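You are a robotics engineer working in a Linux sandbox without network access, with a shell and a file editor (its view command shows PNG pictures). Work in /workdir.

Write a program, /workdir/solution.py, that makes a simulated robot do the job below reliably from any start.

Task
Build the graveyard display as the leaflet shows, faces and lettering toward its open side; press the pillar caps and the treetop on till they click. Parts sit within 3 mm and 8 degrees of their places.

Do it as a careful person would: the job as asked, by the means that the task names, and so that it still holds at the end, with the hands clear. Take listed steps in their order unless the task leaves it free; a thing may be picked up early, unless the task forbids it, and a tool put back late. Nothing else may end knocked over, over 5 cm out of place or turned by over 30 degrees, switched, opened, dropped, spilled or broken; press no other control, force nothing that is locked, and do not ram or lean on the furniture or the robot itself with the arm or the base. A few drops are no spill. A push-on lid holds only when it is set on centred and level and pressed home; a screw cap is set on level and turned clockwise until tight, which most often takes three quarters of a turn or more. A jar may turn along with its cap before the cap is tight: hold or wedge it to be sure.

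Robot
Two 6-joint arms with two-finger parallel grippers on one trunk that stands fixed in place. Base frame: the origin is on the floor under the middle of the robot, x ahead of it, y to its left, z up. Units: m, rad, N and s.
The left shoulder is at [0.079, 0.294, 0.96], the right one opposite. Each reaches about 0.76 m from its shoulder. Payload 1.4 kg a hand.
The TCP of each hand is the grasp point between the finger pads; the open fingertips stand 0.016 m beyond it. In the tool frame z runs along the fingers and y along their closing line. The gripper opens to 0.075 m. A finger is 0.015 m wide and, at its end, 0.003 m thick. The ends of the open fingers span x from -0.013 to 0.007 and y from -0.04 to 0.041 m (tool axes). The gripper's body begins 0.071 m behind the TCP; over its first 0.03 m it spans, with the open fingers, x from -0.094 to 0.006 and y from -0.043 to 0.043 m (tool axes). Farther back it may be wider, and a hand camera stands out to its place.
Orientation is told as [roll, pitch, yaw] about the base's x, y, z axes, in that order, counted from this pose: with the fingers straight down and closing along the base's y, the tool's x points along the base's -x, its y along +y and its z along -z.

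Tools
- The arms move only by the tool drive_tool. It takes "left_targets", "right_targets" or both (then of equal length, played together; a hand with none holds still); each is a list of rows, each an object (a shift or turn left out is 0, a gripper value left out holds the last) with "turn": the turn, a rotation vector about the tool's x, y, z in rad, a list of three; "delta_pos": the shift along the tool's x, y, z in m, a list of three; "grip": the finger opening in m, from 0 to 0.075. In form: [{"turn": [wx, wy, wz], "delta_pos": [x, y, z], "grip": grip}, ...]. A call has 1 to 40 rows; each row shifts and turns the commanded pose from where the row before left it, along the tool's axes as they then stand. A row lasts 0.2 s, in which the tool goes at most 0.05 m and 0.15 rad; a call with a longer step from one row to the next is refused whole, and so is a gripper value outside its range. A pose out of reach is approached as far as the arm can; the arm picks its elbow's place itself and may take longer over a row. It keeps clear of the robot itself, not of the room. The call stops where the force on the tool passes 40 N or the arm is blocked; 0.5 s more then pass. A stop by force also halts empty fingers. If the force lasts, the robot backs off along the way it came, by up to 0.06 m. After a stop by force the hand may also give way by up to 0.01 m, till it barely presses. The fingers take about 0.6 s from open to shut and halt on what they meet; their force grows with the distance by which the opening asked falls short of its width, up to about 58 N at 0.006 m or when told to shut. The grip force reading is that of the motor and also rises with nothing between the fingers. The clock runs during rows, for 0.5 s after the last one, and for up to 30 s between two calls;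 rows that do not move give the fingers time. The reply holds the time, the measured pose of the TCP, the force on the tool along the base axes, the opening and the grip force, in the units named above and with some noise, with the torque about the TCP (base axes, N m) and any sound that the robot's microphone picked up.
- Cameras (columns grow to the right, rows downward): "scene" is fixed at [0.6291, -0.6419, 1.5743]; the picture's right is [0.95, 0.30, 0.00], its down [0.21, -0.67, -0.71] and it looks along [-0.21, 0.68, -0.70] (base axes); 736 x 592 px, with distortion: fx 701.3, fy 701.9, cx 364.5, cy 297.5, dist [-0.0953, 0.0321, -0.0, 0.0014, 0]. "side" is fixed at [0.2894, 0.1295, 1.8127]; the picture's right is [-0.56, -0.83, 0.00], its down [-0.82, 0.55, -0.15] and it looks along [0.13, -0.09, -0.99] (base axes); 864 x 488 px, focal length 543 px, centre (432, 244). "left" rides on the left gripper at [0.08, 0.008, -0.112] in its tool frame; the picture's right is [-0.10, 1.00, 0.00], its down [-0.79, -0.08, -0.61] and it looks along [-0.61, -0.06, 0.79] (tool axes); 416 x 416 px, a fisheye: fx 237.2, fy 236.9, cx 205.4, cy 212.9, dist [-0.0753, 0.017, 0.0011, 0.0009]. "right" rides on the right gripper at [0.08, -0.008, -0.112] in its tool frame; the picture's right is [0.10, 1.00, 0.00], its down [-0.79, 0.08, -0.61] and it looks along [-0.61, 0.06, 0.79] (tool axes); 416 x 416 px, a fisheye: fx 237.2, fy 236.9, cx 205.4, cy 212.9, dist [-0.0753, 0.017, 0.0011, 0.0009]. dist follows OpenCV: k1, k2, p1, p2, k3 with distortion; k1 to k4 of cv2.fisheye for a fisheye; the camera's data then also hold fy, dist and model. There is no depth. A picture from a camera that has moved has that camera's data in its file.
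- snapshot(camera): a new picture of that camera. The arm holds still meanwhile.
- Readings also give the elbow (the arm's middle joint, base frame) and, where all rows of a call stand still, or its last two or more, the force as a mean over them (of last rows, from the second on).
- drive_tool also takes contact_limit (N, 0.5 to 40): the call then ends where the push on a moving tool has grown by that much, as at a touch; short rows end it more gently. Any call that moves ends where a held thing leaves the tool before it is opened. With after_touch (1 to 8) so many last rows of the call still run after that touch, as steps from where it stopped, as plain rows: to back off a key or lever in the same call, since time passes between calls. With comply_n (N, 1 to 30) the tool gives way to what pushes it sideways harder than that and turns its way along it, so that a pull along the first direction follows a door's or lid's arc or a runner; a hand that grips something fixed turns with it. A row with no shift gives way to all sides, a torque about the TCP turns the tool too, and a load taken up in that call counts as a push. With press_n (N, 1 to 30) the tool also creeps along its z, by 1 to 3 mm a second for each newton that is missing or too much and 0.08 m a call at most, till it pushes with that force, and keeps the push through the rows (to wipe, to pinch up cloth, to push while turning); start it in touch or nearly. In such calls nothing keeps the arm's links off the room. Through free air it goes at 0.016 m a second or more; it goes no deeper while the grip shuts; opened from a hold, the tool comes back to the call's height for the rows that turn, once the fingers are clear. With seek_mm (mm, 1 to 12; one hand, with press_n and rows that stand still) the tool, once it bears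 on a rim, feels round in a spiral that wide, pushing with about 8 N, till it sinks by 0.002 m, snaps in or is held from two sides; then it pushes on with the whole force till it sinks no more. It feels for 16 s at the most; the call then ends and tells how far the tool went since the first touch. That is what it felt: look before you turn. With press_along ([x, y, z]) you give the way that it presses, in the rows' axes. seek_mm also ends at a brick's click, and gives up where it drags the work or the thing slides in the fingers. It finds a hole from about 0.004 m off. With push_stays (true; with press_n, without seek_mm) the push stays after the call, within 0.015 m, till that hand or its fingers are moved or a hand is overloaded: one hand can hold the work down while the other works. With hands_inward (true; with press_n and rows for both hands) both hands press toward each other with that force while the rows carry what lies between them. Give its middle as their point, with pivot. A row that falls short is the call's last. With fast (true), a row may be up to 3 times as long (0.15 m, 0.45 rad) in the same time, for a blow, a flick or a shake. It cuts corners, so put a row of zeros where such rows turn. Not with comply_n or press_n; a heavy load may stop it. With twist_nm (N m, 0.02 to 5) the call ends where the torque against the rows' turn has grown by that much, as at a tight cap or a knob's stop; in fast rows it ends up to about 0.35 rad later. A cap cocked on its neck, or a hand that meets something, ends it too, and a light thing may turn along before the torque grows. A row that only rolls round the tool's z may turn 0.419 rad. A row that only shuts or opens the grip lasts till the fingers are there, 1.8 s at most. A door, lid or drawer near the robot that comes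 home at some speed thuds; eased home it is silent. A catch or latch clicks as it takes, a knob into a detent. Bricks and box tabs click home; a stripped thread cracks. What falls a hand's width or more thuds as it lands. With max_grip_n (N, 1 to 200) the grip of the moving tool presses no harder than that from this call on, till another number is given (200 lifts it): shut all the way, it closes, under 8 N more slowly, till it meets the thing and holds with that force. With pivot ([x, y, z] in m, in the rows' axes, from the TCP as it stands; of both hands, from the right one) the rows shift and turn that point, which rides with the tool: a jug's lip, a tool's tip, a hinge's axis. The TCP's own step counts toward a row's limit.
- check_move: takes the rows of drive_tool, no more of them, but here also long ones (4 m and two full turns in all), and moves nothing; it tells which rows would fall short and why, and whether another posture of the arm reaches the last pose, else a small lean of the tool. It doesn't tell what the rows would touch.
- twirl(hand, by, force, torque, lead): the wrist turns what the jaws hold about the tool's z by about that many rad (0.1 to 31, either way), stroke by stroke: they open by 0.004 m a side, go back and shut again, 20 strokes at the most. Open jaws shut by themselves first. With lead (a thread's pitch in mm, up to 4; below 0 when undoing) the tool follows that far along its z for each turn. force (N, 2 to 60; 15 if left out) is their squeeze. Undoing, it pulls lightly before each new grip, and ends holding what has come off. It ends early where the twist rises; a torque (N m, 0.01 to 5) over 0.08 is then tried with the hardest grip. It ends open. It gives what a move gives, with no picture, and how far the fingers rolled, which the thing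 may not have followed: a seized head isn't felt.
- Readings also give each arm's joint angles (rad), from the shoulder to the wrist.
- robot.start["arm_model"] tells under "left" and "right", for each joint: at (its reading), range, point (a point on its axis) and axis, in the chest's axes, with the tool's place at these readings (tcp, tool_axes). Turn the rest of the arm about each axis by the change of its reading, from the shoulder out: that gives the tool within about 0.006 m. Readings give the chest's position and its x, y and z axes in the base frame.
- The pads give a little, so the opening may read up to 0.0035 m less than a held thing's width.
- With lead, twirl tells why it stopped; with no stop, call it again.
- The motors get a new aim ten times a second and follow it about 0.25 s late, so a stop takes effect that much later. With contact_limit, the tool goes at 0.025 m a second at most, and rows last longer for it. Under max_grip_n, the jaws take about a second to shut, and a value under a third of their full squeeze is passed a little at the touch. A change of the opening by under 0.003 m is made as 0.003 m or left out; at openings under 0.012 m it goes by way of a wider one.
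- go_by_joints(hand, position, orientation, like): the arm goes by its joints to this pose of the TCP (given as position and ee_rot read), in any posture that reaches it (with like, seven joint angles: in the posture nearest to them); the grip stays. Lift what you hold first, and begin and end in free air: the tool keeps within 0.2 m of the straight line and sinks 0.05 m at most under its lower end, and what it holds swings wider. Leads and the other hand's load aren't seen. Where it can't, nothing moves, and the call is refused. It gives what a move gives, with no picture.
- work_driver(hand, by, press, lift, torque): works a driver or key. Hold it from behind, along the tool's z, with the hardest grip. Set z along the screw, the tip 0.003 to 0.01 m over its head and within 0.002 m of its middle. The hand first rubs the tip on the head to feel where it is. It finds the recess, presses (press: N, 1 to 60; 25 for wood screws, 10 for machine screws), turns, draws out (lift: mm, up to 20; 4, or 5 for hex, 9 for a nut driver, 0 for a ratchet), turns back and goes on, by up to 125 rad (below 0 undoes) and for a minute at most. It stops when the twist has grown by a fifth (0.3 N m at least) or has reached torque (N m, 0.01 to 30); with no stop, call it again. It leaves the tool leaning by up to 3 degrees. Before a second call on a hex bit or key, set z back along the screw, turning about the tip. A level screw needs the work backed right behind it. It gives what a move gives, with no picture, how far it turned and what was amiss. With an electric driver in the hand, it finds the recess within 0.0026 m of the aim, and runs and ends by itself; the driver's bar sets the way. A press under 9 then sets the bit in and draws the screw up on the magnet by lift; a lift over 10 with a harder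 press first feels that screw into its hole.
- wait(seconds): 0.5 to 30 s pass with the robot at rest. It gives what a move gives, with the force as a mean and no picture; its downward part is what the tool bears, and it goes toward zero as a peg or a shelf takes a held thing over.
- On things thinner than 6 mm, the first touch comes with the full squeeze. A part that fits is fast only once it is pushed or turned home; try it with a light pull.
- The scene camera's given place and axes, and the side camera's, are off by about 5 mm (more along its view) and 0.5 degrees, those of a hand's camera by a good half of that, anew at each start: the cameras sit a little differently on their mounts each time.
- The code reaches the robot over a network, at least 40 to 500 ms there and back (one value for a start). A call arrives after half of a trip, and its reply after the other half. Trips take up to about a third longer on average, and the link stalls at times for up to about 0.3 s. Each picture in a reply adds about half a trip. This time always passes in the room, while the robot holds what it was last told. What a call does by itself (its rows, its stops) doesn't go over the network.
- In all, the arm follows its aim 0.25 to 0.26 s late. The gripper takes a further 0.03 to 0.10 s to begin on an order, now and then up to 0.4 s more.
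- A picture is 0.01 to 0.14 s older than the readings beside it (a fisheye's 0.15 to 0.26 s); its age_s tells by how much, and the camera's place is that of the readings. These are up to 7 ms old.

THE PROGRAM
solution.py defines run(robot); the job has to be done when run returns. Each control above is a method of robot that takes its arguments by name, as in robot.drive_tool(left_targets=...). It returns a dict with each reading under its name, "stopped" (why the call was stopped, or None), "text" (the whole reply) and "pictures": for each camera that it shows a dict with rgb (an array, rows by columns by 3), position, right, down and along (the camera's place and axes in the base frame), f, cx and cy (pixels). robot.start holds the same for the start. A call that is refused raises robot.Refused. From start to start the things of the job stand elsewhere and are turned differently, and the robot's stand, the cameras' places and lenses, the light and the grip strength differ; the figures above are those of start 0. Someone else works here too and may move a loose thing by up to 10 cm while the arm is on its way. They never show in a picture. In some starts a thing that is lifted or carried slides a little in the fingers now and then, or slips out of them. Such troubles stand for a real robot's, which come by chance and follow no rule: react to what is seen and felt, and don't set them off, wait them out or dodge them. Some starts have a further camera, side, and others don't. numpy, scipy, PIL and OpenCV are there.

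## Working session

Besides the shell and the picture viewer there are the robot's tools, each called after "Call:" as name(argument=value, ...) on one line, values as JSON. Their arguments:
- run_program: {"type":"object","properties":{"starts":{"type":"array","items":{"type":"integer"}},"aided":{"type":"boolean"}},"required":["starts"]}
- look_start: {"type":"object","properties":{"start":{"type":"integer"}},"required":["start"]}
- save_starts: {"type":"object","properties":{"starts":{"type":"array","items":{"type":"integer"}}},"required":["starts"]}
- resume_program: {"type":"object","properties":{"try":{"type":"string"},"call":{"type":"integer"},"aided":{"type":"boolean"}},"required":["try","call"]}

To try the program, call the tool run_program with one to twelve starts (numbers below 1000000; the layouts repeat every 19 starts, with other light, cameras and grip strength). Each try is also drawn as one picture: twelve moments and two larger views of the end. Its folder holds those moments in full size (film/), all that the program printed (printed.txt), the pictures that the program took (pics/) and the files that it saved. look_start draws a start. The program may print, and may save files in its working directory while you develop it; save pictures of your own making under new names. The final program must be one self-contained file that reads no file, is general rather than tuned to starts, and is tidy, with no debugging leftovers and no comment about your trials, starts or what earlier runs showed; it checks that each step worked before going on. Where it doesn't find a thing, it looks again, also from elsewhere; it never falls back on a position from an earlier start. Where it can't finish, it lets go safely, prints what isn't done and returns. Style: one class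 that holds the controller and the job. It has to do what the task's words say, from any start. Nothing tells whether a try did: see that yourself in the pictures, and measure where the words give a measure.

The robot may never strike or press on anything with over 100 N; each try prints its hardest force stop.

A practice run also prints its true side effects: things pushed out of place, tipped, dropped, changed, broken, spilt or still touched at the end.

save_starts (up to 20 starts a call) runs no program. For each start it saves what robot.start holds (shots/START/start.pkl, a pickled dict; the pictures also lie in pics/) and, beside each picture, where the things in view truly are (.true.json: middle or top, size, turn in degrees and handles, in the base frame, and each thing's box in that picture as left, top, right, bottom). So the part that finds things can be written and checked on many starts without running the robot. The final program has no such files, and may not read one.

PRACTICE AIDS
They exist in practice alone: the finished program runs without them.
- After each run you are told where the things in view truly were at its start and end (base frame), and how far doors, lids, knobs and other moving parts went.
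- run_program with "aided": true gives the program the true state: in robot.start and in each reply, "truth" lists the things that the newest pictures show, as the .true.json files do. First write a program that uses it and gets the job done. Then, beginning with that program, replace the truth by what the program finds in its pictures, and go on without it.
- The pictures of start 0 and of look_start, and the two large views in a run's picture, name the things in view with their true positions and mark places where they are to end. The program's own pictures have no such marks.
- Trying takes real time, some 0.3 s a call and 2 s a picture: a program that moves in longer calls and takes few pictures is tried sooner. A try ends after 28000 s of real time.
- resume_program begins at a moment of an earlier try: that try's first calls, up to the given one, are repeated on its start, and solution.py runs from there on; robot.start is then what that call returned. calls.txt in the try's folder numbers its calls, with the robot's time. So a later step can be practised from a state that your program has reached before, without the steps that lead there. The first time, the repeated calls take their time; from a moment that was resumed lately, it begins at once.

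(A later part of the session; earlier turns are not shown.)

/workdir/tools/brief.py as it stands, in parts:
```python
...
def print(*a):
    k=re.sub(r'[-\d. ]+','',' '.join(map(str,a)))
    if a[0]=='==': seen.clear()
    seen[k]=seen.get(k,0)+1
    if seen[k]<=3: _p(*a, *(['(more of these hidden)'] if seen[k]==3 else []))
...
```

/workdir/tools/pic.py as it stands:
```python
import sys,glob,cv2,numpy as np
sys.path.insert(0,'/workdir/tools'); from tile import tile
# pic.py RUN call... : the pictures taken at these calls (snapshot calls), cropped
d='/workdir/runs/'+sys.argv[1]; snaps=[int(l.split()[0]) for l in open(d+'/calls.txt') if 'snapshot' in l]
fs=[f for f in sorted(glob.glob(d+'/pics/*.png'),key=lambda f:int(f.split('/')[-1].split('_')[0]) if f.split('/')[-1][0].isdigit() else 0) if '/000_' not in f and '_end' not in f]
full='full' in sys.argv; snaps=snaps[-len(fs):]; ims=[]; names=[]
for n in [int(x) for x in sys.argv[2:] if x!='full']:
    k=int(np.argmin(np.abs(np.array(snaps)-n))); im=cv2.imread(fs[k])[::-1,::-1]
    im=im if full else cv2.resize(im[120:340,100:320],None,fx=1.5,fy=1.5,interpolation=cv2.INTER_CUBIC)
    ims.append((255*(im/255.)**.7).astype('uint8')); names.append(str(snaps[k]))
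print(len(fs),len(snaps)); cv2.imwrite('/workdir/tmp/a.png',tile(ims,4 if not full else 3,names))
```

View /workdir/runs/074_start370/film.png

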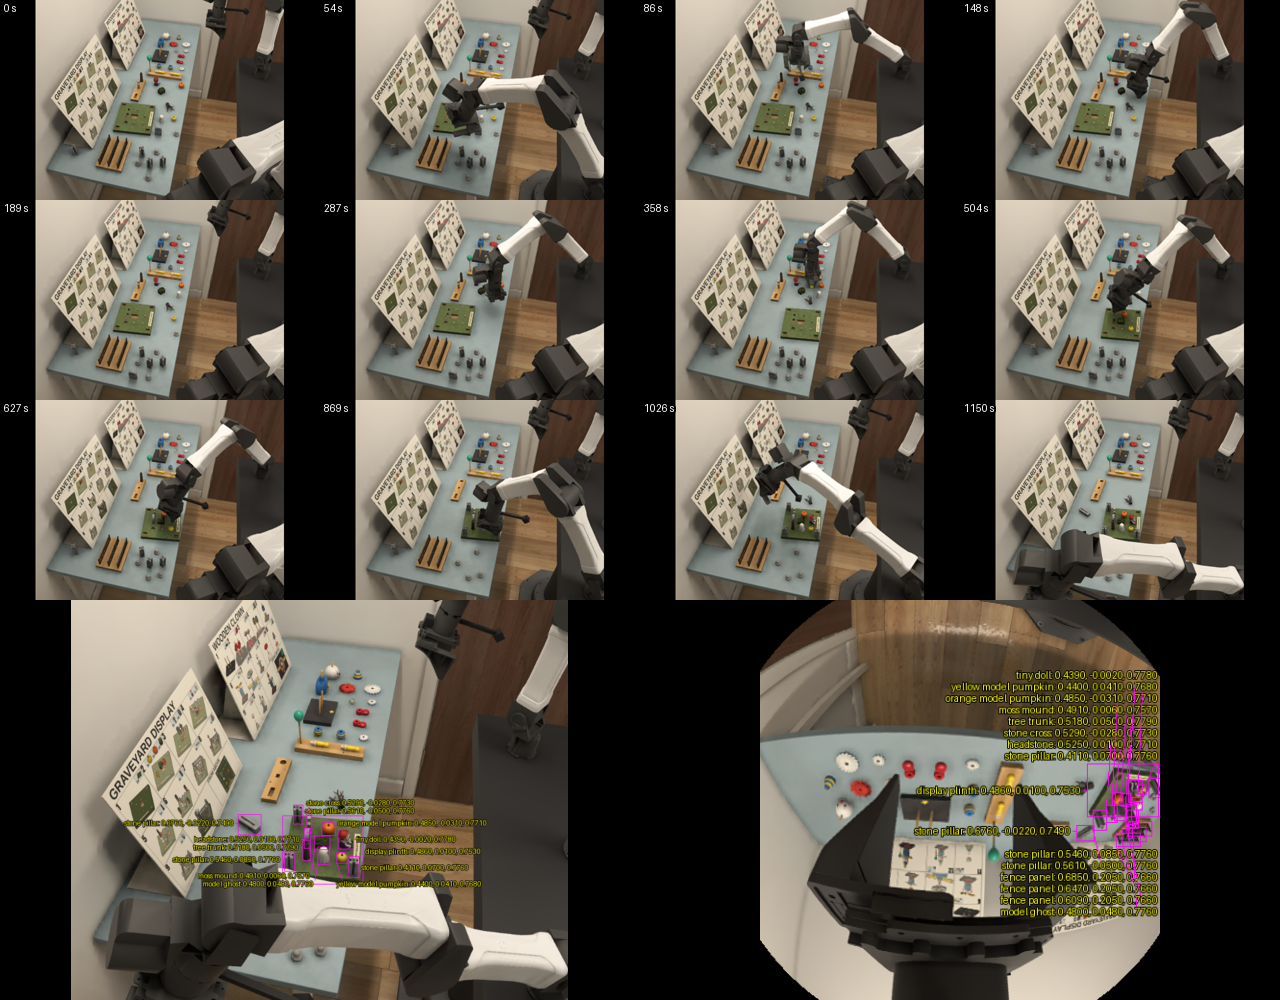

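```bash
cd /workdir && cat src/d_arms.py; sed -n 1,235p src/e_core.py
```

```text
# ---------------------------------------------------------------- the arms

JOINT_LOW = np.array([-2.583, -1.536, 0.035, -1.536, 0.035, -2.059])
JOINT_HIGH = np.array([3.019, 2.059, 3.054, 1.536, 3.107, 2.059])
JOINT_READINGS = [0, 1, 3, 4, 5, 6]
JOINT_LAG = np.array([4.3, 18.0, 9.0, 10.5, 8.8, 7.6]) * 1e-3
JOINT_PLAY = np.array([2.7, 1.5, 1.5, 1.5, 1.5, 1.5]) * 1e-3
AIM_NOISE = np.diag(np.repeat([0.5 * MM, 0.0025], 3) ** 2)
UPPER_ARM, FOREARM, ELBOW_BEND = 0.264, np.hypot(0.245, 0.06), np.arctan2(0.06, 0.245)
WRIST_TO_TOOL = np.array([0.044, 0, 0.1664])
LINKS = np.array([pose(offset) for offset in ((0, 0, 0), (0.02, 0, 0), (0, 0, UPPER_ARM), (-0.06, 0, 0.245),
                                              (0, 0, 0.074), (0, 0, 0), WRIST_TO_TOOL)])
JOINT_AXES = np.array([2, 1, 1, 1, 0, 2])
JOINT_STIFFNESS = np.array([80.0, 80.0, 75.0, 10.0, 10.0, 10.0])
LINK_MASSES = [(1, (0, 0, 0.13), 1.2), (2, (-0.05, 0, 0.12), 0.9), (3, (0, 0, 0.06), 0.4), (4, (0, 0, 0.03), 0.35),
               (5, (0.005, 0, 0.07), 0.7)]
CAMERA_MOUNTS = {1: pose((0.08, 0.008, -0.1116), turn((-0.4950, -0.5468, 1.6012))),
                 -1: pose((0.08, -0.008, -0.1116), turn((-0.5330, -0.4824, 1.4158)))}
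DOWNWARD = np.diag([-1.0, 1.0, -1.0])

# What lies between a joint's reading and its true angle, in mrad, as mean and spread: wander with the
# posture, offset, sag per N m, play against the last motion, and play taken up by the wrist's weight.
FLAW_MEANS = np.r_[np.zeros(12), 0.74, 0, 5, 6, -2.7, -0.8, -0.1, -0.4, -1.2, -0.8, 2.2, 0.9, 0.7] * 1e-3
FLAW_SPREADS = np.r_[0.6, 0.6, 0.7, 1.5, 1.5, 1.5, 7, 9, 9, 40, 25, 40, 0.3, 0.7, 1.4, 6, 0.9, 0.5, 0.4, 0.6, 0.8, 0.8,
                     1, 0.7, 0.7] * 1e-3

# How far a joint trails its command, in mrad: friction at no load and per N m, and sag per N m of the three pitch joints.
FRICTION = np.array([(4.3, 4.5, 3.5, 10.3, 8.3, 7.6), (0, 1.32, 1.1, 0.5, 4, 0)]) * 1e-3
LAG_MEANS = np.r_[np.ones(6), -0.3e-3, -0.55e-3, -2e-3]
LAG_SPREADS = np.r_[np.full(6, 0.13), 0.2e-3, 0.4e-3, 3e-3]


def arm_root(side):
    return pose((0.06, 0.3 * side, 0.96))


def arm_frames(side, q):
    """The frames of the six joints and of the tool, from the arm's root, for one or many sets of angles."""
    angles = (np.asarray(q) - [0, 0, 0, 0, np.pi / 2, 0]) * [-side, 1, 1, 1, -side, -side]
    frames = np.broadcast_to(LINKS, angles.shape[:-1] + LINKS.shape).copy()
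    joints, i, j = np.arange(6), (JOINT_AXES + 1) % 3, (JOINT_AXES + 2) % 3
    frames[..., joints, i, i] = frames[..., joints, j, j] = np.cos(angles)
    frames[..., joints, j, i], frames[..., joints, i, j] = np.sin(angles), -np.sin(angles)
    for k in range(1, 7):
        frames[..., k, :, :] = frames[..., k - 1, :, :] @ frames[..., k, :, :]
    return frames


def joint_axes(side, frames):
    return np.array([-side * UP, frames[1, :3, 1], frames[2, :3, 1], frames[3, :3, 1], -side * frames[4, :3, 0],
                     -side * frames[5, :3, 2]])


def arm_jacobian(side, frames):
    axes = joint_axes(side, frames)
    return np.vstack([np.cross(axes, frames[6, :3, 3] - frames[:6, :3, 3]).T, axes.T])


def solve_arm(side, tools):
    """Joint angles for tool poses given from the arm's root, and how much the stretched arm has to spare."""
    turns = tools[..., :3, :3]
    wrist = tools[..., :3, 3] - turns @ WRIST_TO_TOOL
    bearing = np.arctan2(wrist[..., 1], wrist[..., 0])
    c, s = np.cos(bearing)[..., None], np.sin(bearing)[..., None]
    ahead, across = c * turns[..., 0, :] + s * turns[..., 1, :], c * turns[..., 1, :] - s * turns[..., 0, :]
    swing = np.arcsin(np.clip(-across[..., 2], -1, 1))
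    pitch = np.arctan2(ahead[..., 2], turns[..., 2, 2]) % (2 * np.pi)
    roll = np.arctan2(across[..., 0], across[..., 1])
    x = np.hypot(wrist[..., 0], wrist[..., 1]) - 0.02 - 0.074 * np.sin(pitch)
    y = wrist[..., 2] - 0.074 * np.cos(pitch)
    span = np.hypot(x, y)
    bend = np.arccos(np.clip((span ** 2 - UPPER_ARM ** 2 - FOREARM ** 2) / (2 * UPPER_ARM * FOREARM), -1, 1))
    shoulder = np.arctan2(x, y) - np.arctan2(FOREARM * np.sin(bend), UPPER_ARM + FOREARM * np.cos(bend))
    q = np.stack([-side * bearing, shoulder, bend + ELBOW_BEND, pitch - shoulder - bend - ELBOW_BEND,
                  np.pi / 2 - side * swing, -side * roll], -1)
    return q, UPPER_ARM + FOREARM - span


def joint_loads(side, q):
    frames = arm_frames(side, q)
    moments = np.zeros((6, 3))
    for link, centre, mass in LINK_MASSES:
        moments[:link + 1] += 9.81 * mass * (apply(frames[link], centre) - frames[:link + 1, :3, 3])
    axes = joint_axes(side, frames)
    return moments[:, 0] * axes[:, 1] - moments[:, 1] * axes[:, 0]


def flaw_table(side, q, way):
    """The matrix that turns an arm's flaws into errors of its joint angles."""
    load = joint_loads(side, q)
    return np.hstack([np.eye(6), np.eye(6), np.diag(load)[:, 1:5], np.diag(way), np.diag(np.tanh(load / 0.03))[:, 3:]])


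def lag_table(side, q, way):
    """The matrix that turns an arm's lags into the lead that each joint's command needs."""
    load = joint_loads(side, q)
    return np.hstack([np.diag(way * (FRICTION[0] + FRICTION[1] * np.abs(load))), np.diag(load)[:, 1:4]])


def hand_turn(bearing, tilt):
    """A hand that points down, then is tilted so that its fingers reach out toward the bearing."""
    return rot_z(bearing) @ rot_y(-tilt) @ DOWNWARD


def lever(offset):
    """The matrix that carries a nudge about one point over to a point this far from it."""
    out = np.eye(6)
    out[:3, 3:] = -skew(offset)
    return out


def both(rotation):
    return np.kron(np.eye(2), rotation)


# ---------------------------------------------------------------- the controller and the job

class Builder:
    """Builds the graveyard display. One filter estimates the arms' flaws and the places of all things."""

    def __init__(self, robot):
        self.robot = robot
        self.covariance = np.zeros((0, 0))
        self.frames = []
        self.seated = {}
        self.reserved = []
        self.mirages = []
        self.balks = []
        self.clicks = self.drags = 0
        self.busy = None
        self.surveyed = self.doubtful = False
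        self.audited = set()
        self.chance = np.random.default_rng(0)
        self.arms = [self.add_arm("left", 1), self.add_arm("right", -1)]
        self.things = [self.add_thing(KINDS[name]) for name in ("rack", "stand", "leaflet", "plinth")]
        self.rack, self.stand, self.leaflet, self.plinth = self.things
        self.parts = [self.add_thing(seat.kind) for seat in SEATS]
        self.things += self.parts
        self.read(robot.start)

    # ------------------------------------------------------------ estimation

    def add_state(self, covariance):
        first = len(self.covariance)
        self.covariance = block_diag(self.covariance, covariance)
        return slice(first, len(self.covariance))

    def add_frame(self, parent, place, spreads):
        frame = Record(slot=self.add_state(np.diag(np.square(spreads))), parent=parent, place=place)
        self.frames.append(frame)
        return frame

    def add_arm(self, name, side):
        start = self.robot.start
        angles = np.array(start[name + "_joint angles"])[JOINT_READINGS]
        arm = Record(slot=self.add_state(np.diag(FLAW_SPREADS ** 2)), name=name, side=side, flaws=FLAW_MEANS.copy(),
                     angles=angles, way=np.zeros(6), bias=np.zeros(3), held=None, pinch=None, parked=False,
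                     lags=LAG_MEANS.copy(), doubt=np.diag(np.r_[np.zeros(6), LAG_SPREADS] ** 2), surprise=0,
                     lens=make_lens(start["pictures"][name]), table=None)
        self.rebase(arm, angles, 3)
        arm.root = self.add_frame(None, nudged(arm_root(side), np.array([0, 0, 0, 0, -0.011, 0])),
                                  [1 * MM, 1 * MM, 3 * MM, 0.007, 0.007, 0.001])
        arm.camera = self.add_frame(arm, CAMERA_MOUNTS[side], [3.5 * MM, 3.5 * MM, 4.5 * MM, 0.005, 0.005, 0.005])
        return arm

    def add_thing(self, kind):
        thing = self.add_frame(None, np.eye(4), np.zeros(6))
        thing.kind, thing.shape, thing.lost = kind, kind.shape, True
        thing.sized = thing.faced = thing.fast = False
        thing.failures, thing.setbacks, thing.searches, thing.signs = 0, 0, 0, np.zeros(len(FACE_SPINS))
        return thing

    def locate(self, frame):
        """The pose of a frame (of an arm: its tool) in the room, and how it depends on the filter's state."""
        if frame is None:
            return np.eye(4), np.zeros((6, len(self.covariance)))
        if hasattr(frame, "angles"):
            table = flaw_table(frame.side, frame.angles, frame.way)
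            joints = arm_frames(frame.side, frame.angles + table @ frame.flaws)
            parent, local, own = frame.root, joints[6], arm_jacobian(frame.side, joints) @ table
        else:
            parent, local, own = frame.parent, frame.place, np.eye(6)
        base, jacobian = self.locate(parent)
        place = base @ local
        jacobian = lever(place[:3, 3] - base[:3, 3]) @ jacobian
        jacobian[:, frame.slot] = both(base[:3, :3]) @ own
        return place, jacobian

    def where(self, frame):
        return self.locate(frame)[0]

    def relate(self, origin, frame):
        """Like locate, but as seen from another frame."""
        base, base_jacobian = self.locate(origin)
        place, jacobian = self.locate(frame)
        return (inverse(base) @ place,
                both(base[:3, :3].T) @ (jacobian - lever(place[:3, 3] - base[:3, 3]) @ base_jacobian))

    def attach(self, thing, parent):
        thing.place, jacobian = self.relate(parent, thing)
        thing.parent = parent
        self.covariance[thing.slot] = jacobian @ self.covariance
        self.covariance[:, thing.slot] = self.covariance @ jacobian.T

    def loosen(self, thing, spreads, about=None):
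        """Allow that a thing has moved by so much (mm and degrees), turning about a point in its parent's frame."""
        back = lever(np.zeros(3) if about is None else thing.place[:3, 3] - about)
        spreads = np.multiply(spreads, UNITS) * (RACK_PLAY if thing.parent is self.rack else 1)
        self.covariance[thing.slot, thing.slot] += back @ np.diag(spreads ** 2) @ back.T

    def reset(self, thing, parent, place, spreads, about=None):
        thing.parent, thing.place, thing.lost = parent, place, False
        self.covariance[thing.slot] = self.covariance[:, thing.slot] = 0
        self.loosen(thing, spreads, about)

    def fuse(self, sightings):
        """Take in sightings: each gives evidence on the pose of a frame as seen from its origin."""
        information = block_diag(*[s.information for s in sightings])
        total = np.zeros(len(self.covariance))
        for _ in range(3):
            relations = [self.relate(s.origin, s.frame) for s in sightings]
            jacobian = np.vstack([r[1] for r in relations])
            pull = np.concatenate([s.pull + s.information @ difference(s.place, r[0])
                                   for s, r in zip(sightings, relations)])
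            shared = self.covariance @ jacobian.T
            gain = shared @ np.linalg.inv(np.eye(len(pull)) + information @ jacobian @ shared)
            step = gain @ (pull + information @ jacobian @ total) - total
            total += step
            for arm in self.arms:
                arm.flaws += step[arm.slot]
            for frame in self.frames:
                frame.place = nudged(frame.place, step[frame.slot])
            if np.abs(step).max() < 0.003:
                break
        self.covariance -= gain @ information @ shared.T
        self.covariance = (self.covariance + self.covariance.T) / 2

    # ------------------------------------------------------------ readings and motion

    def read(self, reply):
        self.clicks += "snap" in reply.get("text", "")
        for arm in self.arms:
            name = arm.name + "_"
            angles = np.array(reply[name + "joint angles"])[JOINT_READINGS]
            arm.position = np.array(reply[name + "position"]) - arm_root(arm.side)[:3, 3]
            frames = arm_frames(arm.side, angles)
            slope = arm_jacobian(arm.side, frames)[:3]
            angles = angles + slope.T @ np.linalg.solve(slope @ slope.T + 0.01 * np.eye(3),
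                                                        arm.position - arm.bias - frames[6, :3, 3])
            change = angles - arm.angles
            if np.abs(change).max() > 0.003 or norm(slope @ change) > 0.4 * MM:
                arm.way = np.clip(arm.way + change / JOINT_PLAY * (np.abs(change) > 0.001), -1, 1)
                arm.angles = angles
                self.wander(arm, np.exp(-norm(change) / 0.6))
            arm.gap = reply[name + "finger_gap"]
            arm.squeeze = reply[name + "grip_force"]
            arm.force = np.array(reply.get(name + "mean force") or reply[name + "ft_force"])

    def wander(self, arm, kept):
        own = slice(arm.slot.start, arm.slot.start + 6)
        arm.flaws[:6] *= kept
        self.covariance[own] *= kept
        self.covariance[:, own] *= kept
        self.covariance[own, own] += np.diag((1 - kept * kept) * FLAW_SPREADS[:6] ** 2)

    def readings_for(self, arm, tool):
        """The joint readings at which the tool truly has this pose, coming from where it is."""
        q = solve_arm(arm.side, inverse(arm.root.place) @ tool)[0]
        way = np.clip(arm.way + (q - self.posture(arm)) / 0.002, -1, 1)
        return q - flaw_table(arm.side, q - arm.flaws[6:12], way) @ arm.flaws

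    @staticmethod
    def rebase(arm, command, doubt):
        """Take it that the robot holds this command, give or take so many times its usual noise."""
        arm.command, arm.aim = command, arm_frames(arm.side, command)[6]
        back = lever(-arm.aim[:3, 3])
        arm.doubt[:6] = arm.doubt[:, :6] = 0
        arm.doubt[:6, :6] = doubt ** 2 * back @ AIM_NOISE @ back.T

    def send(self, arm, commands, grip=None, **options):
        """Drive through commanded joint angles, one row each, setting the fingers halfway. Rows count to four decimals only."""
        rows, aim = [], arm.aim
        for q in commands:
            step = inverse(aim) @ arm_frames(arm.side, q)[6]
            shift, spin = step[:3, 3].round(4), turn_vector(step[:3, :3]).round(4)
            rows.append({"delta_pos": shift.tolist(), "turn": spin.tolist()})
            aim = aim @ pose(shift, turn(spin))
        if grip is not None:
            rows[len(rows) // 2]["grip"] = float(grip)
        reply = self.robot.drive_tool(**{arm.name + "_targets": rows}, **options)
        arm.command, arm.aim = commands[-1], aim
        self.read(reply)
        self.note("reply", reply)
        reply["cut short"] = bool(reply["stopped"]) or "out of reach" in reply["text"]
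        if reply["cut short"]:
            self.rebase(arm, arm.angles + arm.way * JOINT_LAG * (not reply["stopped"]), 12)
        if arm.held and "left the tool" in reply["text"]:
            self.read(self.robot.wait(seconds=1))
            if arm.gap < 1.2 * MM:
                self.drop(arm)
        return reply

    def drop(self, arm):
        thing, arm.held = arm.held, None
        self.attach(thing, None)
        self.lose(thing)
        raise RuntimeError(f"the {thing.kind.name} has slipped out of the fingers")

    def follow(self, arm, path, rest=0, free=True, **options):
        """Move along joint readings, one row each, leading each joint by its friction."""
        commands, way, reached = [], np.zeros(6), [arm.angles]
        for i, q in enumerate(path):
            ahead = path[min(i + 2, len(path) - 1)] - reached[-1]
            way = np.where(np.abs(ahead) > 0.0015, np.sign(ahead), way)
            reached.append(np.where(way * (q - reached[-1]) > 0, q, reached[-1]))
            commands.append(q + lag_table(arm.side, q, way) @ arm.lags)
        commands = self.paced(arm, commands) + commands[-1:] * rest
        for first in range(0, len(commands), 40):
            if self.send(arm, commands[first:first + 40], **options)["cut short"]:
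                return
        if free and len(path) + rest > 3:
            self.learn_lags(arm, way, way * (reached[-1] - reached[-8:][0]) > 0.004)

    def learn_lags(self, arm, way, sliding):
        """From where a free move ends, correct the joints' lags and the pose that the robot is taken to aim at."""
        frames = arm_frames(arm.side, arm.angles)
        slope, table = arm_jacobian(arm.side, frames), lag_table(arm.side, arm.angles, way)
        effect = np.hstack([-lever(frames[6, :3, 3]), slope @ table])
        error = difference(arm.aim, frames[6]) - slope @ table @ arm.lags
        noise = slope @ np.diag((np.where(sliding, 0.15, 0.7) * JOINT_LAG + 0.001) ** 2) @ slope.T + AIM_NOISE
        surprise = error @ np.linalg.solve(effect @ arm.doubt @ effect.T + noise, error)
        if min(surprise, arm.surprise) > 20:
            self.rebase(arm, arm.command, 12)
        spread = effect @ arm.doubt @ effect.T + noise
        gain = arm.doubt @ effect.T @ np.linalg.inv(spread) * min(1.0, 12 / (error @ np.linalg.solve(spread, error)))
        step = gain @ error
        self.note("lag", error, surprise, arm)
        arm.aim, arm.lags = pose(step[:3], turn(step[3:6])) @ arm.aim, arm.lags + step[6:]
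        arm.command, arm.surprise = solve_arm(arm.side, arm.aim)[0], surprise
        arm.doubt -= gain @ effect @ arm.doubt
        arm.doubt[:6, :6] += 0.002 * AIM_NOISE

    @staticmethod
    def paced(arm, commands):
        """The commands, with others put in where a step is too long for a row."""
        out = [arm.command]
        for q in commands:
            start = out[-1]
            for count in range(1, 99):
                between = np.linspace(start, q, count + 1)
```

```bash
cd /workdir && sed -n 235,445p src/e_core.py
```

```text
                between = np.linspace(start, q, count + 1)
                poses = [arm_frames(arm.side, b)[6] for b in between]
                steps = np.array([difference(a, b) for a, b in zip(poses, poses[1:])])
                if np.linalg.norm(steps[:, :3], axis=1).max() < 0.045 and np.linalg.norm(steps[:, 3:], axis=1).max() < 0.14:
                    break
            out += list(between[1:])
        return out[1:]

    def glide(self, arm, tool, rows=4, rest=0, **options):
        """Move the tool to a pose in a straight line, easing in."""
        start = self.where(arm)
        step = difference(tool, start)
        shares = np.sin(np.linspace(0, np.pi / 2, rows + 1)[1:])
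        self.follow(arm, [self.readings_for(arm, nudged(start, k * step)) for k in shares], rest, **options)

    def land(self, arm, tool, point, lift, rest=1):
        """Come down on a pose from a little off it, turning about a point on the way.

        Every joint then moves enough, to the very end, for its friction to act alike each time."""
        goal = solve_arm(arm.side, inverse(arm.root.place) @ tool)[0]
        axes = joint_axes(arm.side, arm.root.place @ arm_frames(arm.side, goal))[3:]
        ways = np.array([[shifted(turned_about(tool, point, share * 1.8 * DEG * np.dot(signs, axes)), share * lift)
                          for signs in product((-1, 1), repeat=3)] for share in (1, 1 / 3)])
        postures, strain = self.strain(arm, ways)
        late = 3 * (postures[1] - goal)
        moving = np.minimum(np.minimum(np.abs(late), (postures[0] - goal) * np.sign(late)) / JOINT_LAG, 3)
        if self.where(arm)[2, 3] < tool[2, 3] + 3 * MM:
            self.glide(arm, shifted(self.where(arm), 0.7 * lift), 2, free=False)
        self.glide(arm, ways[0, np.argmax(moving.min(1) + moving[:, 1:4].min(1) - 0.3 * np.minimum(strain[0], 50))], 3, free=False)
        self.glide(arm, tool, 8, rest, free=False)

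    def press(self, arm, angles, force, point):
        """Command what makes the joints' springs push with this force at a point of the tool."""
        frames = arm.root.place @ arm_frames(arm.side, self.posture(arm))
        torques = (lever(point - frames[6, :3, 3]) @ arm_jacobian(arm.side, frames))[:3].T @ force
        goal = angles + torques / JOINT_STIFFNESS
        return self.send(arm, self.paced(arm, np.linspace(arm.command, goal, 4)[1:]) + [goal] * 2)

    def set_grip(self, arm, gap, **options):
        return self.send(arm, [arm.command], grip=gap, **options)

    # ------------------------------------------------------------ seeing

    def snapshot(self, arm):
        picture = self.robot.snapshot(camera=arm.name)["pictures"][arm.name]
        tool = inverse(arm_root(arm.side)) @ given_pose(picture) @ inverse(CAMERA_MOUNTS[arm.side])
        arm.angles, arm.bias = solve_arm(arm.side, tool)[0], arm.position - tool[:3, 3]
        view = self.blank_view(arm, self.where(arm.camera), arm.gap - 0.5 * MM * bool(arm.held))
        view.image = picture["rgb"].astype(np.float32)
        if arm.table is None:
            arm.table = table_tone(view.image, view.usable)
        view.table, view.traits = arm.table, traits_of(view.image, arm.table)
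        view.bare = likeness(view.traits, 0).astype(np.float32)
        return view

    @staticmethod
    def blank_view(arm, camera, gap):
        lens, tool = arm.lens, inverse(arm.camera.place)
        palm = draw(lens, [Record(shape=PALM, place=tool)], (0, 0, lens.width, lens.height), False)[1][0]
        return Record(arm=arm, lens=lens, pose=camera, hand=Record(shape=hand_shape(arm.side, gap), place=tool, prior=None),
                      usable=lens.usable & (cv2.dilate((palm > 0).astype(np.uint8), np.ones((15, 15))) == 0))

    def scene(self, view, without=()):
        """The hand and all known bodies, in the camera's frame."""
        bodies = [(thing.shape, self.where(thing)) for thing in self.things if not thing.lost and thing not in without]
        bodies += [(BEAM, np.eye(4))] + ([(OPEN_TABLE, np.eye(4))] if self.rack.lost else [(BENCH, self.where(self.rack))])
        return [view.hand] + [Record(shape=shape, place=inverse(view.pose) @ place) for shape, place in bodies]

    def study_hand(self, view):
        """Find how the camera sits on the hand from the fingers in its picture."""
        arm, place = view.arm, view.hand.place
        hand = Record(shape=view.hand.shape, place=place, prior=(place, np.diag(np.array([0.004] * 3 + [0.005] * 3) ** -2)),
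                      roughness=lambda _: np.diag(np.array([0.5 * MM] * 3 + [0.003] * 3) ** 2))
        match(view, [hand], (40, 150, 390, 370), [5, 5, 4, 3, 2, 2, 1, 1, 0, 0, 0])
        self.fuse([sighting(arm.camera, arm, **vars(hand.evidence))])
        view.hand.place = inverse(arm.camera.place)

    def fit(self, view, thing):
        """Fit one thing's model to a view, starting from what the filter expects."""
        arm, lens = view.arm, view.lens
        expected, spread = self.foresee(arm.camera, thing)
        values, vectors = np.linalg.eigh(spread)
        steps, place = (vectors * np.sqrt(values)).T, expected
        doubt = max(np.abs(to_pixels(lens, apply(nudged(place, step), thing.shape.frame))
                           - to_pixels(lens, apply(place, thing.shape.frame))).mean() for step in steps)
        if doubt > 3.5 and not (thing is arm.held and thing.kind.name == "fence"):
            steps = steps @ (both(view.pose[:3, :3]) @ lever(place[:3, :3] @ thing.shape.middle)).T
            place = inverse(view.pose) @ climb([view], thing.kind.dots, (view.pose @ place)[None], steps, self.chance, 90)[0]
            doubt = 2 + 0.05 * doubt
        box = pixel_box(lens, apply(place, thing.shape.frame), 8 + 4 * doubt)
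        if box is None:
            return None
        riders = [other for other in self.things if other.parent is thing and not other.lost]
        body = Record(shape=model(thing.shape.solids + [part for other in riders for part in moved(other.shape.solids, other.place)]),
                      place=place, prior=(expected, np.linalg.inv(2 * spread)), roughness=lambda place: model_spread(thing, place))
        copy = match(view, [body] + self.backdrop(view, box, [thing] + riders), box,
                     [level for level in (6, 4, 4, 3, 2, 2, 1.5) if level < 2.5 * doubt] + [1, 0.5, 0, 0])
        mine = (copy.spread.get(1, 0) > 0.3) & view.usable[box[1]:box[3], box[0]:box[2]]
        if mine.sum() < 30:
            return None
        found = sighting(arm.camera, thing, **vars(body.evidence))
        gain, covered, _ = support([view], thing.kind.dots, (view.pose @ body.place)[None])[:, 0]
        found.copy, found.backing = copy, 1.0 if thing is arm.held else gain / (covered + 1)
        found.misfit = float(np.mean(np.log1p(copy.misfit[mine] / 6)))
        found.surprise = self.surprise(found)
        return found

    def contest(self, view, thing, priors, levels):
        """Fit a thing to a view from each of several priors. Gives the bodies, with misfits that can be compared."""
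        bodies = [Record(shape=thing.shape, place=prior[0], prior=prior, roughness=lambda place: model_spread(thing, place))
                  for prior in priors]
        box = pixel_box(view.lens, np.vstack([apply(body.place, thing.shape.frame) for body in bodies]), 6)
        backdrop, usable = self.backdrop(view, box, [thing]), view.usable[box[1]:box[3], box[0]:box[2]]
        for body in bodies:
            body.misfit = np.log1p(match(view, [body] + backdrop, box, levels).misfit[usable] / 6).sum()
        return bodies

    def backdrop(self, view, box, without):
        """The hand, and as one body all other known things that reach into a box of the view."""
        solids = []
        for thing in self.things:
            if thing not in without and not thing.lost:
                seen = inverse(view.pose) @ self.where(thing)
                if pixel_box(view.lens, apply(seen, thing.shape.frame), 0, box):
                    solids += moved(thing.shape.solids, seen)
        return [view.hand] + ([Record(shape=model(solids), place=np.eye(4), prior=None)] if solids else [])

    def foresee(self, camera, thing):
        """The pose in which a camera should see a thing, and its spread."""
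        expected, jacobian = self.relate(camera, thing)
        return expected, jacobian @ self.covariance @ jacobian.T + np.diag(np.array([0.3 * MM] * 3 + [0.003] * 3) ** 2)

    def surprise(self, found):
        """By how many spreads a sighting is off what the filter expects."""
        expected, spread = self.foresee(found.origin, found.frame)
        step = difference(found.place, expected)
        return float(np.sqrt(step @ np.linalg.solve(spread, step)))

    def unsettle(self, arm, found):
        """Put what is surprising in a sighting down to a passing flaw of the arm, so that it leaves no lasting mark."""
        wandering = arm.slot.start + np.arange(6)
        for times in (1, 2, 4, 8, 16, 32):
            if self.surprise(found) > 4.5:
                self.covariance[wandering, wandering] += (times * FLAW_SPREADS[:6]) ** 2

    def track(self, view, thing, slack, about=None):
        """Update a thing's pose from a view, allowing for a move by the slack if need be. Tells whether it is there."""
        view.pose = self.where(view.arm.camera)
        expect(view, self.scene(view, [thing] if thing in self.parts and thing.parent is None else self.parts + [thing]))
        found, known = self.fit(view, thing), self.covariance.copy()
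        amiss = found and (found.misfit > 0.8 or found.surprise > 4.5 or found.backing < -0.1)
        if amiss or found and thing in self.parts and found.backing < 0.25 * thing.kind.vivid:
            first = found
            self.loosen(thing, slack, about)
            found = self.fit(view, thing)
            if not amiss and not (found and found.backing > first.backing + 0.15):
                found, self.covariance = first, known.copy()
        if found and found.surprise > 5.5 and np.any(slack):
            self.loosen(thing, np.multiply(slack, found.surprise / 2), about)
            found = self.fit(view, thing)
        self.note("track", view, thing, found)
        riders = sum(other.parent is thing for other in self.parts)
        if not found or found.backing < -0.1 or found.misfit > (0.9 if found.surprise < 5.5 else 0.3 + 0.01 * riders):
            self.covariance = known
            return False
        self.unsettle(view.arm, found)
        self.fuse([found])
        view.pose = self.where(view.arm.camera)
        return True

    def in_sight(self, view, thing):
        """How many pixels of a thing the view should show, as last expected."""
        return 0 if thing.lost else support([view], thing.kind.dots, self.where(thing)[None])[1, 0]

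    def in_plain_sight(self, view, thing):
        """Whether the view should show a fair part of a thing, not hidden by other parts."""
        expect(view, self.scene(view, [thing]))
        shown = self.in_sight(view, thing)
        expect(view, self.scene(view, self.parts))
        return shown > max(150, 0.6 * self.in_sight(view, thing))

    def screened(self, view, thing, share=0.4):
        """Whether other things leave less than a share of what the hand leaves to be seen of a thing."""
        expect(view, [view.hand])
        unhindered = self.in_sight(view, thing)
        expect(view, self.scene(view, [thing]))
        return self.in_sight(view, thing) < share * unhindered

    def notice_gaps(self, view):
        """Count loose parts as lost, and the display as in doubt, if the view shows the bare ground in their places."""
        expect(view, self.scene(view, self.parts))
        for thing in self.parts:
            if not thing.lost and not thing.fast and thing.parent not in self.arms:
                gain, covered, _ = support([view], thing.kind.dots, self.where(thing)[None])[:, 0]
                if gain < -0.62 * covered - 15 and self.in_plain_sight(view, thing):
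                    self.note("gap", thing, gain, covered)
                    if thing in self.seated.values():
                        self.doubtful = True
                    else:
                        self.lose(thing)

    def lose(self, thing):
        thing.lost, thing.faced, thing.fast, thing.searches, thing.signs = True, False, False, 0, np.zeros(len(FACE_SPINS))
        self.unseat(thing)

    def unseat(self, thing):
        self.seated = {name: other for name, other in self.seated.items() if other is not thing}

    def note(self, *what):
        pass
```

```bash
cd /workdir && ls runs/074_start370/ runs/074_start370/pics | tail -12; cat > solution.py <<'E'
import numpy as np
def run(robot):
    s = robot.start
    print({k: v for k, v in s.items() if k.startswith('left') or k in ('t', 'stopped')})
    print(s['text'][:1500])
E
```

```text
437_left.json
437_left.png
440_left.json
440_left.png
446_left.json
446_left.png
449_left.json
449_left.png
451_left.json
451_left.png
461_left.json
461_left.png
```

Call:
resume_program(try="074_start370", call=416)

```text
start 370: the program ran to its end; ended at 907 s after 0 calls; force stops 0; side effects: yard pillar is still touched; picture: runs/075_start370/film.png
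truly, at the start (base frame, m): display plinth middle [0.615, 0.004, 0.753], turned -85.0 degrees; stone pillar middle [0.442, 0.208, 0.772], turned 154.0 degrees; stone pillar middle [0.534, 0.183, 0.772], turned 24.0 degrees; stone pillar middle [0.804, 0.235, 0.772], turned 28.0 degrees; stone pillar middle [0.491, 0.225, 0.772], turned -103.0 degrees; fence panel middle [0.685, 0.205, 0.766], turned -90.0 degrees; fence panel middle [0.647, 0.205, 0.766], turned -90.0 degrees; fence panel middle [0.609, 0.205, 0.766], turned -90.0 degrees; headstone middle [0.492, 0.065, 0.767], turned -175.0 degrees; stone cross middle [0.65, -0.191, 0.773], turned -90.0 degrees; tree trunk middle [0.65, -0.245, 0.78], turned -90.0 degrees; moss mound middle [0.531, -0.196, 0.753], turned -41.0 degrees; orange model pumpkin middle [0.438, -0.261, 0.755], turned -95.0 degrees; yellow model pumpkin middle [0.439, -0.032, 0.752], turned -13.0 degrees; model ghost middle [0.493, -0.012, 0.76], turned 170.0 degrees; tiny doll middle [0.569, -0.251, 0.762], turned -30.0 degrees
truly, at the end (base frame, m): display plinth middle [0.486, 0.01, 0.753], turned -84.0 degrees; stone pillar middle [0.546, 0.085, 0.776], turned -174.0 degrees; stone pillar middle [0.411, 0.07, 0.776], turned 7.0 degrees; stone pillar middle [0.819, 0.27, 0.931], turned 39.0 degrees; stone pillar middle [0.561, -0.05, 0.776], turned -83.0 degrees; fence panel middle [0.685, 0.205, 0.766], turned -90.0 degrees; fence panel middle [0.647, 0.205, 0.766], turned -90.0 degrees; fence panel middle [0.609, 0.205, 0.766], turned -90.0 degrees; headstone middle [0.525, 0.01, 0.771], turned -83.0 degrees; stone cross middle [0.529, -0.028, 0.773], turned -84.0 degrees; tree trunk middle [0.518, 0.05, 0.779], turned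 -53.0 degrees; moss mound middle [0.491, 0.006, 0.757], turned 97.0 degrees; orange model pumpkin middle [0.485, -0.031, 0.771], turned 108.0 degrees; yellow model pumpkin middle [0.44, 0.041, 0.768], turned 158.0 degrees; model ghost middle [0.48, 0.048, 0.776], turned -84.0 degrees; tiny doll middle [0.439, -0.002, 0.778], turned -83.0 degrees
{'stopped': None, 't': 906.6, 'left_position': [0.8088, 0.2599, 0.9643], 'left_ee_rot': [0.958, -1.169, -1.11], 'left_ft_force': [-1.2, -0.5, -0.7], 'left_ft_torque': [-0.03, -0.03, 0.0], 'left_finger_gap': 0.0245, 'left_grip_force': 58.8, 'left_joint angles': [0.063, 1.466, 0.0, 0.061, 0.272, 1.522, -0.346], 'left_elbow': [0.342, 0.2819, 0.9881], 'left hand out of reach, approached as far as the arm can': 'row 6 (row 6: joint 3 at its end (1 is at the shoulder); short by 0.028 m and 0.07 rad)', "left joints allow a turn about the tool's z of": [0.175, -1.222]}
t: 906.6
left_position: [0.8088, 0.2599, 0.9643]
left_ee_rot: [0.958, -1.169, -1.11]
left_ft_force: [-1.2, -0.5, -0.7]
left_ft_torque: [-0.03, -0.03, 0.0]
left_finger_gap: 0.0245
left_grip_force: 58.8
left_joint angles: [0.063, 1.466, 0.0, 0.061, 0.272, 1.522, -0.346]
left_elbow: [0.342, 0.2819, 0.9881]
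left hand out of reach, approached as far as the arm can: row 6 (row 6: joint 3 at its end (1 is at the shoulder); short by 0.028 m and 0.07 rad)
right_position: [0.278, -0.4429, 0.9786]
right_ee_rot: [0.019, -0.244, -0.047]
right_ft_force: [0.1, -0.2, 0.0]
right_ft_torque: [-0.02, 0.01, -0.01]
right_finger_gap: 0.0749
right_grip_force: 0.0
right_joint angles: [-0.586, -0.086, 0.0, 1.897, 1.129, 1.429, -0.527]
right_elbow: [0.0581, -0.2988, 1.2231]
left joints allow a turn about the tool's z of: [0.175, -1.222]
chest position: [0.0002, 0.0, 0.96]
chest axes: [[1.0, 0.0, 0.0], [0.0, 1.0, 0.0], [0.0, 0.0, 1.0]]
```

```bash
cd /workdir; grep snapshot runs/074_start368/calls.txt | tail -32 | awk '{printf "%s:%s ", $1, $2}'; echo; tail -12 runs/074_start368/calls.txt; python tools/pic.py 074_start368 $(grep snapshot runs/074_start368/calls.txt | tail -16 | awk '{print $1}' | head -12) full
```

```text
531:1094.7 536:1102.0 539:1105.0 542:1116.8 550:1128.2 552:1133.2 556:1138.3 559:1151.4 566:1161.8 568:1166.2 571:1170.4 580:1183.7 583:1186.8 586:1197.2 591:1204.1 593:1210.7 596:1216.5 603:1228.7 606:1233.2 609:1247.0 629:1278.6 631:1285.3 634:1291.2 639:1300.0 648:1315.2 651:1319.8 654:1331.1 662:1342.5 664:1346.3 667:1351.7 680:1370.2 693:1395.4 
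698 1407.1 s drive_tool
699 1409.7 s drive_tool
700 1411.0 s drive_tool
701 1413.6 s drive_tool
702 1415.0 s drive_tool
703 1417.5 s drive_tool
704 1419.3 s drive_tool
705 1421.0 s drive_tool
706 1427.6 s drive_tool
707 1428.6 s drive_tool
708 1430.5 s drive_tool
709 1439.1 s drive_tool
167 167
```

View /workdir/runs/074_start368/film.png

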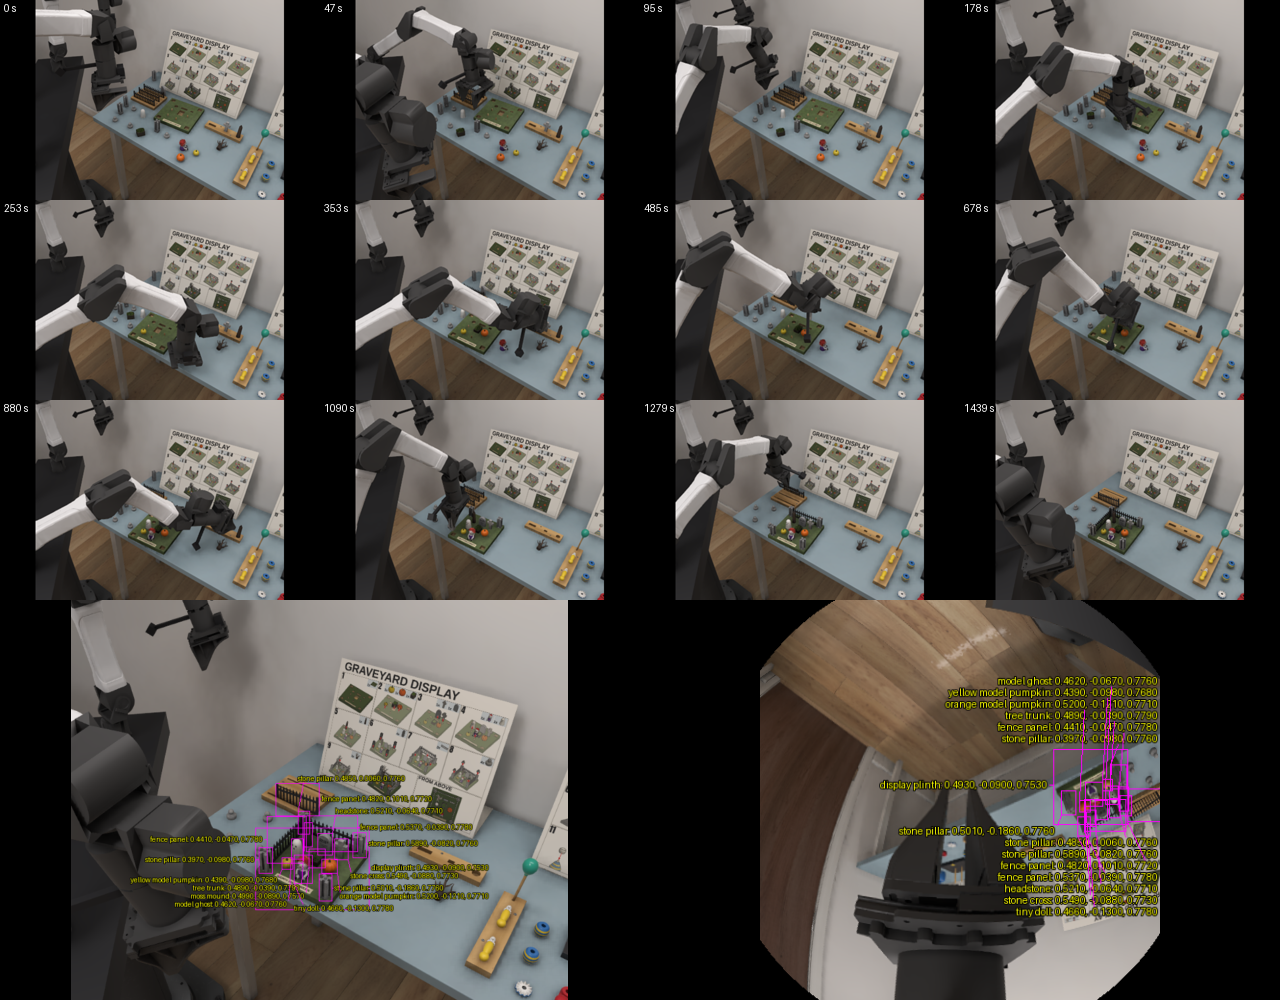

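```bash
cd /workdir && python tools/pic.py 074_start368 609 629 631 639 648 651 654 662 664 667 680 693 full
```

```text
167 167
```

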